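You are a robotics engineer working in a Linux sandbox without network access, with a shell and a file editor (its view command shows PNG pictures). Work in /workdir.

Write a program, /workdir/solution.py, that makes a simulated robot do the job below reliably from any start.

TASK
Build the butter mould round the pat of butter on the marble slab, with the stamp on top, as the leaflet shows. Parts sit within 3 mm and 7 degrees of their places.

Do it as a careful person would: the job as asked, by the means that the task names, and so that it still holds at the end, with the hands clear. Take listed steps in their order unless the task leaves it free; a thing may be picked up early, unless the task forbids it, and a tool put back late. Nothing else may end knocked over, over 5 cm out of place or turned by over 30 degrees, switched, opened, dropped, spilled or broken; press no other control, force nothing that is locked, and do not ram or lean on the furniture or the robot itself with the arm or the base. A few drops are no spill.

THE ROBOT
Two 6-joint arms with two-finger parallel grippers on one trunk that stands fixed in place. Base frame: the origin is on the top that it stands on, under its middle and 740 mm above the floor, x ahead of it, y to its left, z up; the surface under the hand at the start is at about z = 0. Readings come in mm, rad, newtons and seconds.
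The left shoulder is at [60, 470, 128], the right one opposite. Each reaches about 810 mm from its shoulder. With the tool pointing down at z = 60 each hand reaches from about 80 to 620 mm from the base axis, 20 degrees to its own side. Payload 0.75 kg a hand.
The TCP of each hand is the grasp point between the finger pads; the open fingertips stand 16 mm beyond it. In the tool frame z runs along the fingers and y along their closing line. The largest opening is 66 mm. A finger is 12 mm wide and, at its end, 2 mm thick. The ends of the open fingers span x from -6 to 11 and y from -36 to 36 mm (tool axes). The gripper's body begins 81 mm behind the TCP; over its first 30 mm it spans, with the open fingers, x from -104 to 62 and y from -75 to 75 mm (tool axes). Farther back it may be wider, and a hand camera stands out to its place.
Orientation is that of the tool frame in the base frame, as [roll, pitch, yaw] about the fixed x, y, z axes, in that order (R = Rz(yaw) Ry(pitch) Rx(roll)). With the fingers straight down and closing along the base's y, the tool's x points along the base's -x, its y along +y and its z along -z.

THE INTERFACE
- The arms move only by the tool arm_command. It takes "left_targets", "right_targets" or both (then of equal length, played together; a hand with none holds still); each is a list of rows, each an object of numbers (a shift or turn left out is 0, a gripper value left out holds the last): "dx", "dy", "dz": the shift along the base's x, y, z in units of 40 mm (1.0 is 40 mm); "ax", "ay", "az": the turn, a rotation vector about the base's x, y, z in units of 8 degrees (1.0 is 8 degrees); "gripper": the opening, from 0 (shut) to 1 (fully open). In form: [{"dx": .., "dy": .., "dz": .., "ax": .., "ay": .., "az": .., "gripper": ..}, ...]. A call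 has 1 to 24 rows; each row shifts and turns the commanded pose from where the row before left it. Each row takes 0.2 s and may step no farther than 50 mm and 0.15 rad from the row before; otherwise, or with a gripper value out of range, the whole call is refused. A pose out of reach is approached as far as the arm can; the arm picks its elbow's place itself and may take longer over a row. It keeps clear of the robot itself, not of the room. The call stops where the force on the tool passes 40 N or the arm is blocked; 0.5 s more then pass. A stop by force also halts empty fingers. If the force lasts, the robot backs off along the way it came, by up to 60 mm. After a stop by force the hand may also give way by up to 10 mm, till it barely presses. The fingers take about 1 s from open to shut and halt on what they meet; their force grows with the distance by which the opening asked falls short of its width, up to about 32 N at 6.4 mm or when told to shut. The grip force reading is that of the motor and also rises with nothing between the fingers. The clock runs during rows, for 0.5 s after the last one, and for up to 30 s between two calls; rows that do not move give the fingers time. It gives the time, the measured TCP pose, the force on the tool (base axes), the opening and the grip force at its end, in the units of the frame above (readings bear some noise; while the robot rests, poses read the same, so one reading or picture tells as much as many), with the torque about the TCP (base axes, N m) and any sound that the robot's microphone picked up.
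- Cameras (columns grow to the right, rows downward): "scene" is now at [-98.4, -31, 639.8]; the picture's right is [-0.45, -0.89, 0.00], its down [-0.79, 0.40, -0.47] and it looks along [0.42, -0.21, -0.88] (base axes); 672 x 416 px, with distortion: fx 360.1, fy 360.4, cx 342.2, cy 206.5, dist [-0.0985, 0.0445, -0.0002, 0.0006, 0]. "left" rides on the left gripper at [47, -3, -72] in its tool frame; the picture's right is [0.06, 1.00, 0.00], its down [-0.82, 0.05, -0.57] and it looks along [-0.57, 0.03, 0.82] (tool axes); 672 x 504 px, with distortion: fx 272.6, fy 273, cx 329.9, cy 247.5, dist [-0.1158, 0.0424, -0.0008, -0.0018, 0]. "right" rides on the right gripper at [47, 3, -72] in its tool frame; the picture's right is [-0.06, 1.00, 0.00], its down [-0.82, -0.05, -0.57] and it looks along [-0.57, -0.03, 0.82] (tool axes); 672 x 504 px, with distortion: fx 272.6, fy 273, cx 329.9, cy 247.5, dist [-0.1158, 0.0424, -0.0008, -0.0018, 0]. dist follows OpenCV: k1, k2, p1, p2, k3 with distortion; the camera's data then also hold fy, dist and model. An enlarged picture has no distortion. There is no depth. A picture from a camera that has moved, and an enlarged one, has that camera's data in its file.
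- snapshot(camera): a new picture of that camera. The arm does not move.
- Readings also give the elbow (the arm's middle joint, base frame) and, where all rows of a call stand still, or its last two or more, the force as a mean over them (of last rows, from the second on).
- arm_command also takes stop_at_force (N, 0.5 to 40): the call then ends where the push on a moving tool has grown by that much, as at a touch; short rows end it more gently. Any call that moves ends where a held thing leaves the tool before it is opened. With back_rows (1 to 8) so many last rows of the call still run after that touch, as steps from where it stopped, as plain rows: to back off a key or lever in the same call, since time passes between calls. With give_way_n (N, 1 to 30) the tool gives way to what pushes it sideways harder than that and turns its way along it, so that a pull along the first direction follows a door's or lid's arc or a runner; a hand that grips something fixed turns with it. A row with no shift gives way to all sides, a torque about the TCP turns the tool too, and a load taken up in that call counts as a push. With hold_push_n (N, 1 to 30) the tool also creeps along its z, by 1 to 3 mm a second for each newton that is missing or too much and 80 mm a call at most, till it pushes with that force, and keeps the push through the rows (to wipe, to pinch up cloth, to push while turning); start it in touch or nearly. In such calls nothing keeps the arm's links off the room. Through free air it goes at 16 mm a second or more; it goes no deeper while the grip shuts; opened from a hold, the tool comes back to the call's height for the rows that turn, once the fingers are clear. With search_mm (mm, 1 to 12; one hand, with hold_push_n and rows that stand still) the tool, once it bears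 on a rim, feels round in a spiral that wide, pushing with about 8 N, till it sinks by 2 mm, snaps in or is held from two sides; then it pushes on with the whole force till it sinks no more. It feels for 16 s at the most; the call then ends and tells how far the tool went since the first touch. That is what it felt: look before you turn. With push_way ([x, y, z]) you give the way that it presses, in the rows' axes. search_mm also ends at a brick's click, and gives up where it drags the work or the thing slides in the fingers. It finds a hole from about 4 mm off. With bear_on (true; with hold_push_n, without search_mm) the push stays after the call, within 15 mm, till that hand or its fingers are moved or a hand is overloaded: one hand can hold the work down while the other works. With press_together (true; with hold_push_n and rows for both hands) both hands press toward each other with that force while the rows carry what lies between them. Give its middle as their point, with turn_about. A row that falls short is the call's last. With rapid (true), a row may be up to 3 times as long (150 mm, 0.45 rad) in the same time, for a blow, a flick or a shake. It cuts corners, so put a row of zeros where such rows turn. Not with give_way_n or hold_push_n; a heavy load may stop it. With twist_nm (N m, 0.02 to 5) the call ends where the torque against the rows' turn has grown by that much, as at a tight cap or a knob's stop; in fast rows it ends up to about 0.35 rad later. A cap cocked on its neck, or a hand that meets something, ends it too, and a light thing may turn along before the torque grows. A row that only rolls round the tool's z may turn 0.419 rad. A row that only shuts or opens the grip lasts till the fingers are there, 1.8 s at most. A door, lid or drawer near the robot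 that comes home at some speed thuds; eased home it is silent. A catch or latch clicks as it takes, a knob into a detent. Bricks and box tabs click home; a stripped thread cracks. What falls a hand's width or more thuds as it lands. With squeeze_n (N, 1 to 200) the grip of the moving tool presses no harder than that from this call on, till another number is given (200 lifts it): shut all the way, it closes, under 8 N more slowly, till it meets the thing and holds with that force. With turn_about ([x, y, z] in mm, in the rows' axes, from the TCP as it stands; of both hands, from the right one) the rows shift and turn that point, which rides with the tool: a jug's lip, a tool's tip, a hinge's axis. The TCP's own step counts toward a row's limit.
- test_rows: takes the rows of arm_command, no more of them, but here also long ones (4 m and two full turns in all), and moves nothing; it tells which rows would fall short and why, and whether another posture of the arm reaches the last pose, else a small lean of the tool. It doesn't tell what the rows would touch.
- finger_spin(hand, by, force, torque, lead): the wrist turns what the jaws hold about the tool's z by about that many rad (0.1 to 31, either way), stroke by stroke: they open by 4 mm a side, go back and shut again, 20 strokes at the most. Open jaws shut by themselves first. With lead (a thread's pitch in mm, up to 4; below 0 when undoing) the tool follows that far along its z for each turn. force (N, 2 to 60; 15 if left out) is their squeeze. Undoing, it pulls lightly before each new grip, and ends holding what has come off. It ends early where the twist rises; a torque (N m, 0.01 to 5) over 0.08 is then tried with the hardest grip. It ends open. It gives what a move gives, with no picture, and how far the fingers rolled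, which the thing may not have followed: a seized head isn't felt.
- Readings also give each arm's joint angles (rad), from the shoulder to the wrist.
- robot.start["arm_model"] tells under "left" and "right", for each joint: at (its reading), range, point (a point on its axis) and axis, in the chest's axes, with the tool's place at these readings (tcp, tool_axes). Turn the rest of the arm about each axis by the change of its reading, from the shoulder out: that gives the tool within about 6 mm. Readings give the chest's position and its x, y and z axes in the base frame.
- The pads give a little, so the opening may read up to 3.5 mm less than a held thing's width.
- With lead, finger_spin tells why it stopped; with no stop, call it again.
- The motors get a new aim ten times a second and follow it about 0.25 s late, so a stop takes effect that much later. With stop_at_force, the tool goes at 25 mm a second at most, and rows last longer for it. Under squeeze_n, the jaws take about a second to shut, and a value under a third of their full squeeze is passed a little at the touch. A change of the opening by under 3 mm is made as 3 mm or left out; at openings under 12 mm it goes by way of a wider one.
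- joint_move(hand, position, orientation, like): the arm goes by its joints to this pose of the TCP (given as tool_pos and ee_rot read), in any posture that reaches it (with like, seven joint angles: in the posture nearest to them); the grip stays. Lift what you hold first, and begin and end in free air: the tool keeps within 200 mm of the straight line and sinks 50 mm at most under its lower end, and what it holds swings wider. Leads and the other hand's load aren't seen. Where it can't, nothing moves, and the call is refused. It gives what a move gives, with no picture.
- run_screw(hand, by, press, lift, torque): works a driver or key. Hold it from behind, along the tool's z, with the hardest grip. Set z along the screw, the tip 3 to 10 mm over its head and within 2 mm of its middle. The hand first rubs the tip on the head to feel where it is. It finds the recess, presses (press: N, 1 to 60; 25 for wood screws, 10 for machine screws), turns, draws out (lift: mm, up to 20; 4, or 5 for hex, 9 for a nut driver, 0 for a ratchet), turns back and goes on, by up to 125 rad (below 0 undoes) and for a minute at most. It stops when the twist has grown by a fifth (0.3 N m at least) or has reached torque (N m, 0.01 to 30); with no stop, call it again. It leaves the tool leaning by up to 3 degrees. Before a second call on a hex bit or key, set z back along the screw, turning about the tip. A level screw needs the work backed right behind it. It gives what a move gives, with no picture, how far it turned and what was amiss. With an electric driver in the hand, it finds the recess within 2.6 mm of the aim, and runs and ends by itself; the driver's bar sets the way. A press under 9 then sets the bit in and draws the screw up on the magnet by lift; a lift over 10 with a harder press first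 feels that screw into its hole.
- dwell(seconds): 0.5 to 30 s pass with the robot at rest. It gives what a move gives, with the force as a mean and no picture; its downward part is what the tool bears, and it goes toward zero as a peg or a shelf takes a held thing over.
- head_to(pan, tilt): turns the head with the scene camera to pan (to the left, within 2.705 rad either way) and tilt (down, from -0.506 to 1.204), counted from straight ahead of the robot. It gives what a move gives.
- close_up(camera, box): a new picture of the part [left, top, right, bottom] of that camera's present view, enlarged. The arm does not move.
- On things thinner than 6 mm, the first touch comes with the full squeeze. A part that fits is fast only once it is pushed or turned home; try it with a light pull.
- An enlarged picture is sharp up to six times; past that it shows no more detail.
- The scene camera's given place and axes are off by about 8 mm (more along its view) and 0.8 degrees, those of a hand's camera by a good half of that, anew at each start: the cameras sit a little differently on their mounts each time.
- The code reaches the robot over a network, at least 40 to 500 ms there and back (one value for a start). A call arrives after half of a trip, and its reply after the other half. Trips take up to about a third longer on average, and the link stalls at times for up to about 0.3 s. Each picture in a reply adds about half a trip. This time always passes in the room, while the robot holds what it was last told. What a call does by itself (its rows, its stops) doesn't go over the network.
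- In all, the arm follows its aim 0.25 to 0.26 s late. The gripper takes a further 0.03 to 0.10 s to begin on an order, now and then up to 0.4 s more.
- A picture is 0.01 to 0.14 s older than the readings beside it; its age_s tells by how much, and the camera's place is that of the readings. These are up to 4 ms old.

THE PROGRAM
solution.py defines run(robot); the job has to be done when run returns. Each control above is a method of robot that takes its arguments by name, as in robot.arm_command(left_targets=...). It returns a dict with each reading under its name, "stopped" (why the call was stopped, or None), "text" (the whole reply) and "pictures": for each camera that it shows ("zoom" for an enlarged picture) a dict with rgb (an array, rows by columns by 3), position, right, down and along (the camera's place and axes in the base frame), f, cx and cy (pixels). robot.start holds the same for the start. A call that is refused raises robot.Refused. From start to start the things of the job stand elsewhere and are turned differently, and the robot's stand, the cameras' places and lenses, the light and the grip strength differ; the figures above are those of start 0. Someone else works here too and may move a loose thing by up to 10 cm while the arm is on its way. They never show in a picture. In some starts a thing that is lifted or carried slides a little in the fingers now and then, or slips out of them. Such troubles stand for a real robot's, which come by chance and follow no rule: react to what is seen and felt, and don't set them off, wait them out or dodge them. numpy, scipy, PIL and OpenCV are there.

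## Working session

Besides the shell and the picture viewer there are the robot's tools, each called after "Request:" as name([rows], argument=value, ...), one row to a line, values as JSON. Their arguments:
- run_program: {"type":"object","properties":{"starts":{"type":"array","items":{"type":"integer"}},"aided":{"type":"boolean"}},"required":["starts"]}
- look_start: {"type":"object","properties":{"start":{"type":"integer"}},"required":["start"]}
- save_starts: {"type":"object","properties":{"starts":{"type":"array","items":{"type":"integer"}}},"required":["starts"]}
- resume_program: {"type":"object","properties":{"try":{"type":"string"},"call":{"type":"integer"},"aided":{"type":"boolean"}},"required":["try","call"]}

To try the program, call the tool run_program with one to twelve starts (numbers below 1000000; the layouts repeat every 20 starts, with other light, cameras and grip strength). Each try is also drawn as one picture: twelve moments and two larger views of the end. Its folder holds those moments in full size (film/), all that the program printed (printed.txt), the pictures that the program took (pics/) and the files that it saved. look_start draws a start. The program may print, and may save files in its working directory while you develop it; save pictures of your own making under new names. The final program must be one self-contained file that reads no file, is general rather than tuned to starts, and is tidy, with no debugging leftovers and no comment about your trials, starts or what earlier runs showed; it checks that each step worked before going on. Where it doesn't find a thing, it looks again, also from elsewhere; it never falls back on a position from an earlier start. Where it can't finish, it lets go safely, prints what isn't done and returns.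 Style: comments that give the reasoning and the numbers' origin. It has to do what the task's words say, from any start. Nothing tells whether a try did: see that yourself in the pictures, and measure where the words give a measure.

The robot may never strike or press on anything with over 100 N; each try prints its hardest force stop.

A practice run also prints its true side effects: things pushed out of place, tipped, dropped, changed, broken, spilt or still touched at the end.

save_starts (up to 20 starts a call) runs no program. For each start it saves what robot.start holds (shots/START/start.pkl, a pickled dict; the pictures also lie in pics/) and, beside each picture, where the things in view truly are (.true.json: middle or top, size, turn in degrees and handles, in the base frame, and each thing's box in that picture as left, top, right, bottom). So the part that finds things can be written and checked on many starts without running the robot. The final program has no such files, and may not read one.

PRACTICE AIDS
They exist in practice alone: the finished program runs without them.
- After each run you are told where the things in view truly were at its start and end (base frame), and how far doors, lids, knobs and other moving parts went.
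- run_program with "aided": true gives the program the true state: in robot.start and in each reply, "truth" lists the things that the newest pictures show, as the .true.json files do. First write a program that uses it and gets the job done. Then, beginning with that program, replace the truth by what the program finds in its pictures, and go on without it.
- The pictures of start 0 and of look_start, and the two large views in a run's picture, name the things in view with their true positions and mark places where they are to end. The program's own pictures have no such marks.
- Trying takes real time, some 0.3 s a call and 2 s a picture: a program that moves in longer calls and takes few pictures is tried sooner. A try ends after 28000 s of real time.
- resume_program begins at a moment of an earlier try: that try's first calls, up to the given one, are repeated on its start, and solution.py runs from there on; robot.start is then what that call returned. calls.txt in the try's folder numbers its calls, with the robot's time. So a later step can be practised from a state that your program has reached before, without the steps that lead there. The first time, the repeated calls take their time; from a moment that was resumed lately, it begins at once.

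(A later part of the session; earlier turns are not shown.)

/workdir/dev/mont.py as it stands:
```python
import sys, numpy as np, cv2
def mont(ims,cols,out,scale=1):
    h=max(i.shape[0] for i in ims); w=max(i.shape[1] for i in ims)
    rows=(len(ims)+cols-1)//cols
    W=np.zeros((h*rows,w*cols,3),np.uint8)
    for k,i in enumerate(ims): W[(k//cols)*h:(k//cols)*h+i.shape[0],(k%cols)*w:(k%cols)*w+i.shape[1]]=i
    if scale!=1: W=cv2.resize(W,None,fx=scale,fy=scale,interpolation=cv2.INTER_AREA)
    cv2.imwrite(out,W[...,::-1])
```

```bash
cd /workdir; grep -v "look \|TRUTH" runs/016_start12/log.txt | cut -c1-150 | head -150; cat runs/016_start12/printed.txt | cut -c1-400 | tail -40
```

```text
[9] fit slab(248, 249)
[10] fit long block(35, 48) long side(69, 75) long side(70, 76)
[11] fit small block(66, 68) short end(51, 51) short end(53, 53)
[12] fit pat of butter(85, 85) dish(0, 0)
[13] fit stamp(93, 93)
[13] fit slab(258, 259) long block(35, 48) small block(71, 74) long side(68, 75) long side(69, 76) short end(51, 51) short end(53, 53) pat of butter(8
[13] notches [ 7.08 80.52]
[13] notches [  4.57 164.9 ]
[13] PLAN pat of butter left 0.3 True [224.84  13.91  24.  ]
[13] route 0 0 0.12 12.0 [40, 40]
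[18]     move [-1.89 -1.11  1.19  0.24  0.01  0.24]
[20] steer [-1.27 -0.69  3.09  0.64 -0.18  0.51]
[21]     move [ 0.51  2.22 -2.52 -0.32 -0.14 -0.24]
[22]     move [-0.1   0.17  0.48 -0.32 -0.14 -0.  ]
[24] steer [ 0.92  0.18  0.93 -0.34 -0.07  0.1 ]
[25] gripped 43.2 3.3
[28] in hand [ 1.48 -0.33 -1.5  -0.03  0.03  0.08]
[28] route 0 0 0.12 0.3 [24, 40]
[32]     move [-0.59 -1.53  2.36 -0.18  0.38  0.12]
[34] steer [-0.48 -1.03  1.96 -0.05  0.05  0.1 ]
[35]     move [-0.27  0.59  1.16 -0.04  0.05  0.2 ]
[37] steer [-0.12  0.68  1.11 -0.11  0.01  0.08]
[40] down [-0.85  0.81  0.38  0.35  0.05  0.02]
[44] PUT pat of butter [-1.59  1.12  0.4   0.04  0.21 -0.04]
[44] PLAN long side right 1.2 True [194.58   8.88  14.01]
[44] route 0 0 0.12 6.9 [21, 40]
[45] route 0 0 0.12 12.0 [40, 40]
[50]     move [-0.41 -0.44 -2.44  0.02 -0.33 -0.45]
[52] steer [-0.35 -0.09 -2.46  0.03 -0.35 -0.46]
[53]     move [ 0.19  1.33  0.09 -0.01 -0.3  -0.15]
[54]     move [ 1.86  1.03  0.83 -0.02  0.28  0.01]
[56] steer [1.73 0.94 1.06 0.09 0.47 0.06]
[57] gripped 9.9 31.0
[60] in hand [ 1.82 -0.02  1.03 -0.7   0.47  0.02]
[60] route 30 0 0.12 4.7 [27, 23]
[64]     move [ 0.62  2.25 -1.39  0.07 -0.29  0.11]
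[65]     move [-0.58  0.8  -1.32  0.18 -0.07  0.23]
[67] steer [-0.21  0.52 -1.37  0.07 -0.12  0.2 ]
[68]     move [ 0.61 -0.83  1.56  0.12  0.28  0.03]
[70] steer [ 0.79 -0.91  1.56 -0.07  0.31  0.09]
[72] cornered [-4.24 -1.44 10.05 -2.9   3.08  0.34]
[73] cornered [-0.56 -0.43 10.12 -3.06  3.49  0.79]
[76] levelled [ 1.02 -0.47  4.72 -1.31 -0.24  0.05] [-1.9 -3.5 -0.6]
[79] seat -1.5 [ 0.16  0.26  0.44 -0.18  0.2   0.12] [ 2.   6.5 -1.2] 9.9
[83] PUT long side [ 0.71  0.25  0.13 -0.1  -0.01  0.13]
[83] PLAN long side right 1.6 True [254.77  18.76  14.1 ]
[83] route 0 0 0.12 5.8 [30, 40]
[89]     move [-0.6  -1.    3.41  0.12 -0.58  0.06]
[91] steer [-0.81 -1.25  3.15  0.08 -0.57  0.21]
[92]     move [-1.09 -0.97 -0.34 -0.05  0.2   0.3 ]
[94] steer [-1.41 -0.71 -0.31  0.03  0.3   0.28]
[95] gripped 9.9 30.9
[98] in hand [-1.64  0.23  0.16  0.92  0.27  0.24]
[98] route 30 0 0.12 4.7 [27, 24]
[103]     move [-1.15  1.85 -0.53  0.31  0.21  0.35]
[105] steer [-1.44  2.27 -0.48  0.62  0.24  0.33]
[106]     move [-1.36  2.3  -1.35  0.43 -0.14  0.16]
[107]     move [-0.57  0.67  1.61 -0.09  0.08 -0.2 ]
[109] steer [-0.88  0.23  0.86 -0.03  0.1  -0.19]
[111] cornered [ 2.53 -0.16  9.97 -3.32 -3.18  0.08]
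[112] cornered [-0.6   0.76 11.11 -3.45 -3.59  0.26]
[115] levelled [-0.8   0.46  4.73 -1.38 -1.11  0.09] [-2.9 -6.2 -1. ]
[118] seat -1.5 [-0.15  0.25 -0.19 -0.41 -0.1   0.04] [-2.5 -7.9 -0.3] 9.9
[122] PUT long side [-0.72 -0.41  0.17 -0.41 -0.05 -0.01]
[122] PLAN short end left 0.2 True [217.28  58.28  24.16]
[122] route 0 0 0.12 9.1 [33, 40]
[123] route 0 0 0.12 12.0 [40, 40]
[128]     move [ 0.02  0.29  0.23 -0.52  0.11  0.37]
[130] steer [ 0.19 -0.17  0.01 -0.7   0.14  0.35]
[131]     move [ 0.31  0.73 -0.36  0.02  0.01 -0.12]
[133] steer [ 0.25  0.41 -0.   -0.05  0.01 -0.06]
[134] gripped 7.0 30.7
[137] in hand [-0.27 -0.16  0.33 -0.38 -0.24  0.29]
[137] route 30 0 0.12 6.5 [29, 33]
[141]     move [-3.23  0.12  4.01  0.29  0.95  0.42]
[142]     move [ 0.56 -0.79  0.08 -0.36  0.02  0.17]
[144] steer [ 0.7  -1.02 -0.1  -0.53 -0.29  0.4 ]
[146] cornered [-0.47  1.13 49.33 -6.23 -0.2   0.09]
[149] levelled [-0.14  2.01 43.37 -0.67 -0.28  0.07] [-1.8  5.  -1.7]
[152] seat 25 [-0.26  0.6  25.18  0.34 -0.12 -0.02] [ 0.3 -1.   2.7] 7.0
[155] seat -1 [-0.31 -0.99  0.74 -1.09 -0.14  0.3 ] [1.2 0.6 8.8] 7.0
[159] SETBACK not seen where expected: short end
[160] route 0 0 0.12 12.0 [40, 40]
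[163] fit slab(132, 136) long side(56, 57) long side(52, 52) short end(10, 18) pat of butter(39, 39)
[164] fit long block(106, 130)
[165] fit small block(83, 86) short end(53, 53)
[166] fit stamp(93, 93)
[166] PLAN short end left 0.7 True [232.06 -30.54  23.99]
[166] route 0 0 0.12 12.0 [40, 40]
[171]     move [ 0.24 -0.26  0.61 -0.37  0.19  0.  ]
[173] steer [ 0.36 -0.49  0.84 -0.45  0.25 -0.06]
[174]     move [ 0.74  0.59 -1.07  0.17 -0.3   0.21]
[176] steer [ 0.76  0.4  -1.07  0.05 -0.36  0.25]
[177] gripped 7.0 30.7
[180] in hand [ 1.64 -0.17 -1.09 -0.25 -0.6   0.39]
[180] route 30 0 0.12 5.9 [29, 33]
[185]     move [-3.71 -0.41 -3.58  0.11  0.34  0.3 ]
[186]     move [-1.94 -0.41  0.98 -0.11 -0.04 -0.24]
[187]     move [-0.46 -0.47  1.19 -0.11  0.01 -0.23]
[189] steer [ 0.5  -0.42  1.31 -0.18 -0.47 -0.37]
[191] cornered [ 0.44  2.84 50.27 -5.94 -0.17  0.04]
[194] levelled [ 0.33  1.2  44.12 -2.22 -0.15 -0.14] [ 3.2 -8.8  1.4]
[197] seat 25 [ 0.37  0.72 26.24  0.05 -0.3  -0.36] [ 3.  -9.5  0.6] 7.0
[200] seat -1 [-0.19  0.02  1.43 -0.21 -0.13 -0.29] [ 0.7 -1.3  1.4] 7.0
[204] PUT short end [ 0.7   0.16  1.24 -0.27 -0.33  0.31]
[204] PLAN stamp right 0.5 True [224.51  13.8   60.05]
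[204] route 0 0 0.12 5.5 [19, 40]
[206] route 0 0 0.12 12.0 [40, 40]
[211]     move [-0.45 -0.72 -2.1  -0.21  0.08 -0.25]
[213] steer [-0.51 -0.41 -2.   -0.29  0.23 -0.47]
[214]     move [-0.21 -1.6  -0.65 -0.27  0.22 -0.01]
[215]     move [-0.62 -0.46  0.63  0.23 -0.17  0.62]
[217] steer [-0.27  0.29  0.22  0.49  0.12  0.43]
[218] gripped 26.2 31.2
[221] in hand [-0.11  0.12  0.94  0.13 -0.42  0.88]
[221] route 0 40 0 0.8 [40, 34]
[225]     move [-1.12 -0.5   0.48 -0.18  0.09  0.51]
[226]     move [-0.78  0.35  0.99  0.19  0.2   0.21]
[228] steer [-0.56  0.19  1.04  0.1   0.    0.01]
[230] cornered [-1.36  0.79 32.16  0.49  5.09 -0.07]
[231] cornered [ 3.19  0.71 29.27  0.38  4.9   0.02]
[234] levelled [-0.09 -1.2  21.99 -0.26  1.98  0.  ] [-2.1 -5.7 -1.5]
[235]     move [ 0.17 -1.65 -2.26  0.07 -0.08 -0.21]
[236]     move [ 0.31 -1.02 -0.89  0.04 -0.11 -0.32]
[238] steer [-0.68 -0.7  -0.72  0.2   0.21 -0.29]
[240] cornered [-0.45  0.77 14.04 -6.32 -0.01 -0.02]
[243] levelled [-0.25  2.49  9.78 -1.47  0.36 -0.08] [ 2.6  9.1 -0.2]
[246] seat 1.5 [-1.2   3.08  4.88  0.39  0.75 -0.13] [2.7 6.9 0.2] 26.2
[249] seat 0 [-1.23  2.81  2.79  0.29  0.72 -0.1 ] [-2.4 -3.5 -1.1] 26.2
[253] SETBACK not seen where expected: stamp
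[254] route 0 0 0.12 12.0 [40, 40]
[257] fit slab(128, 131) long side(55, 55) long side(26, 26) short end(9, 9) short end(6, 6) pat of butter(0, 0) stamp(0, 0)
[258] fit long block(105, 130)
[259] fit small block(117, 125)
[259] SETBACK no arm can bring the short end
SETBACK 159 not seen where expected: short end
SETBACK 253 not seen where expected: stamp
SETBACK 259 no arm can bring the short end
451.31893610954285
```

```bash
cd /workdir; ls runs/016_start12 | grep -v dbg_; ls runs/016_start12/film | head -20; python3 - <<'E'
import sys; sys.path.insert(0,'/workdir/dev')
import cv2,glob
from mont import mont
fs=[glob.glob(f'runs/016_start12/dbg_{n}_*')[-1] for n in ('228','238','249','253')]
mont([cv2.imread(f)[...,::-1] for f in fs],1,'/tmp/m.jpg',0.9)
E
```

```text
calls.txt
film
film.png
log.txt
pics
printed.txt
rec.pkl
solution.py
00_0s.png
01_19s.png
02_40s.png
03_63s.png
04_92s.png
05_115s.png
06_139s.png
07_176s.png
08_228s.png
09_280s.png
10_335s.png
11_393s.png
```

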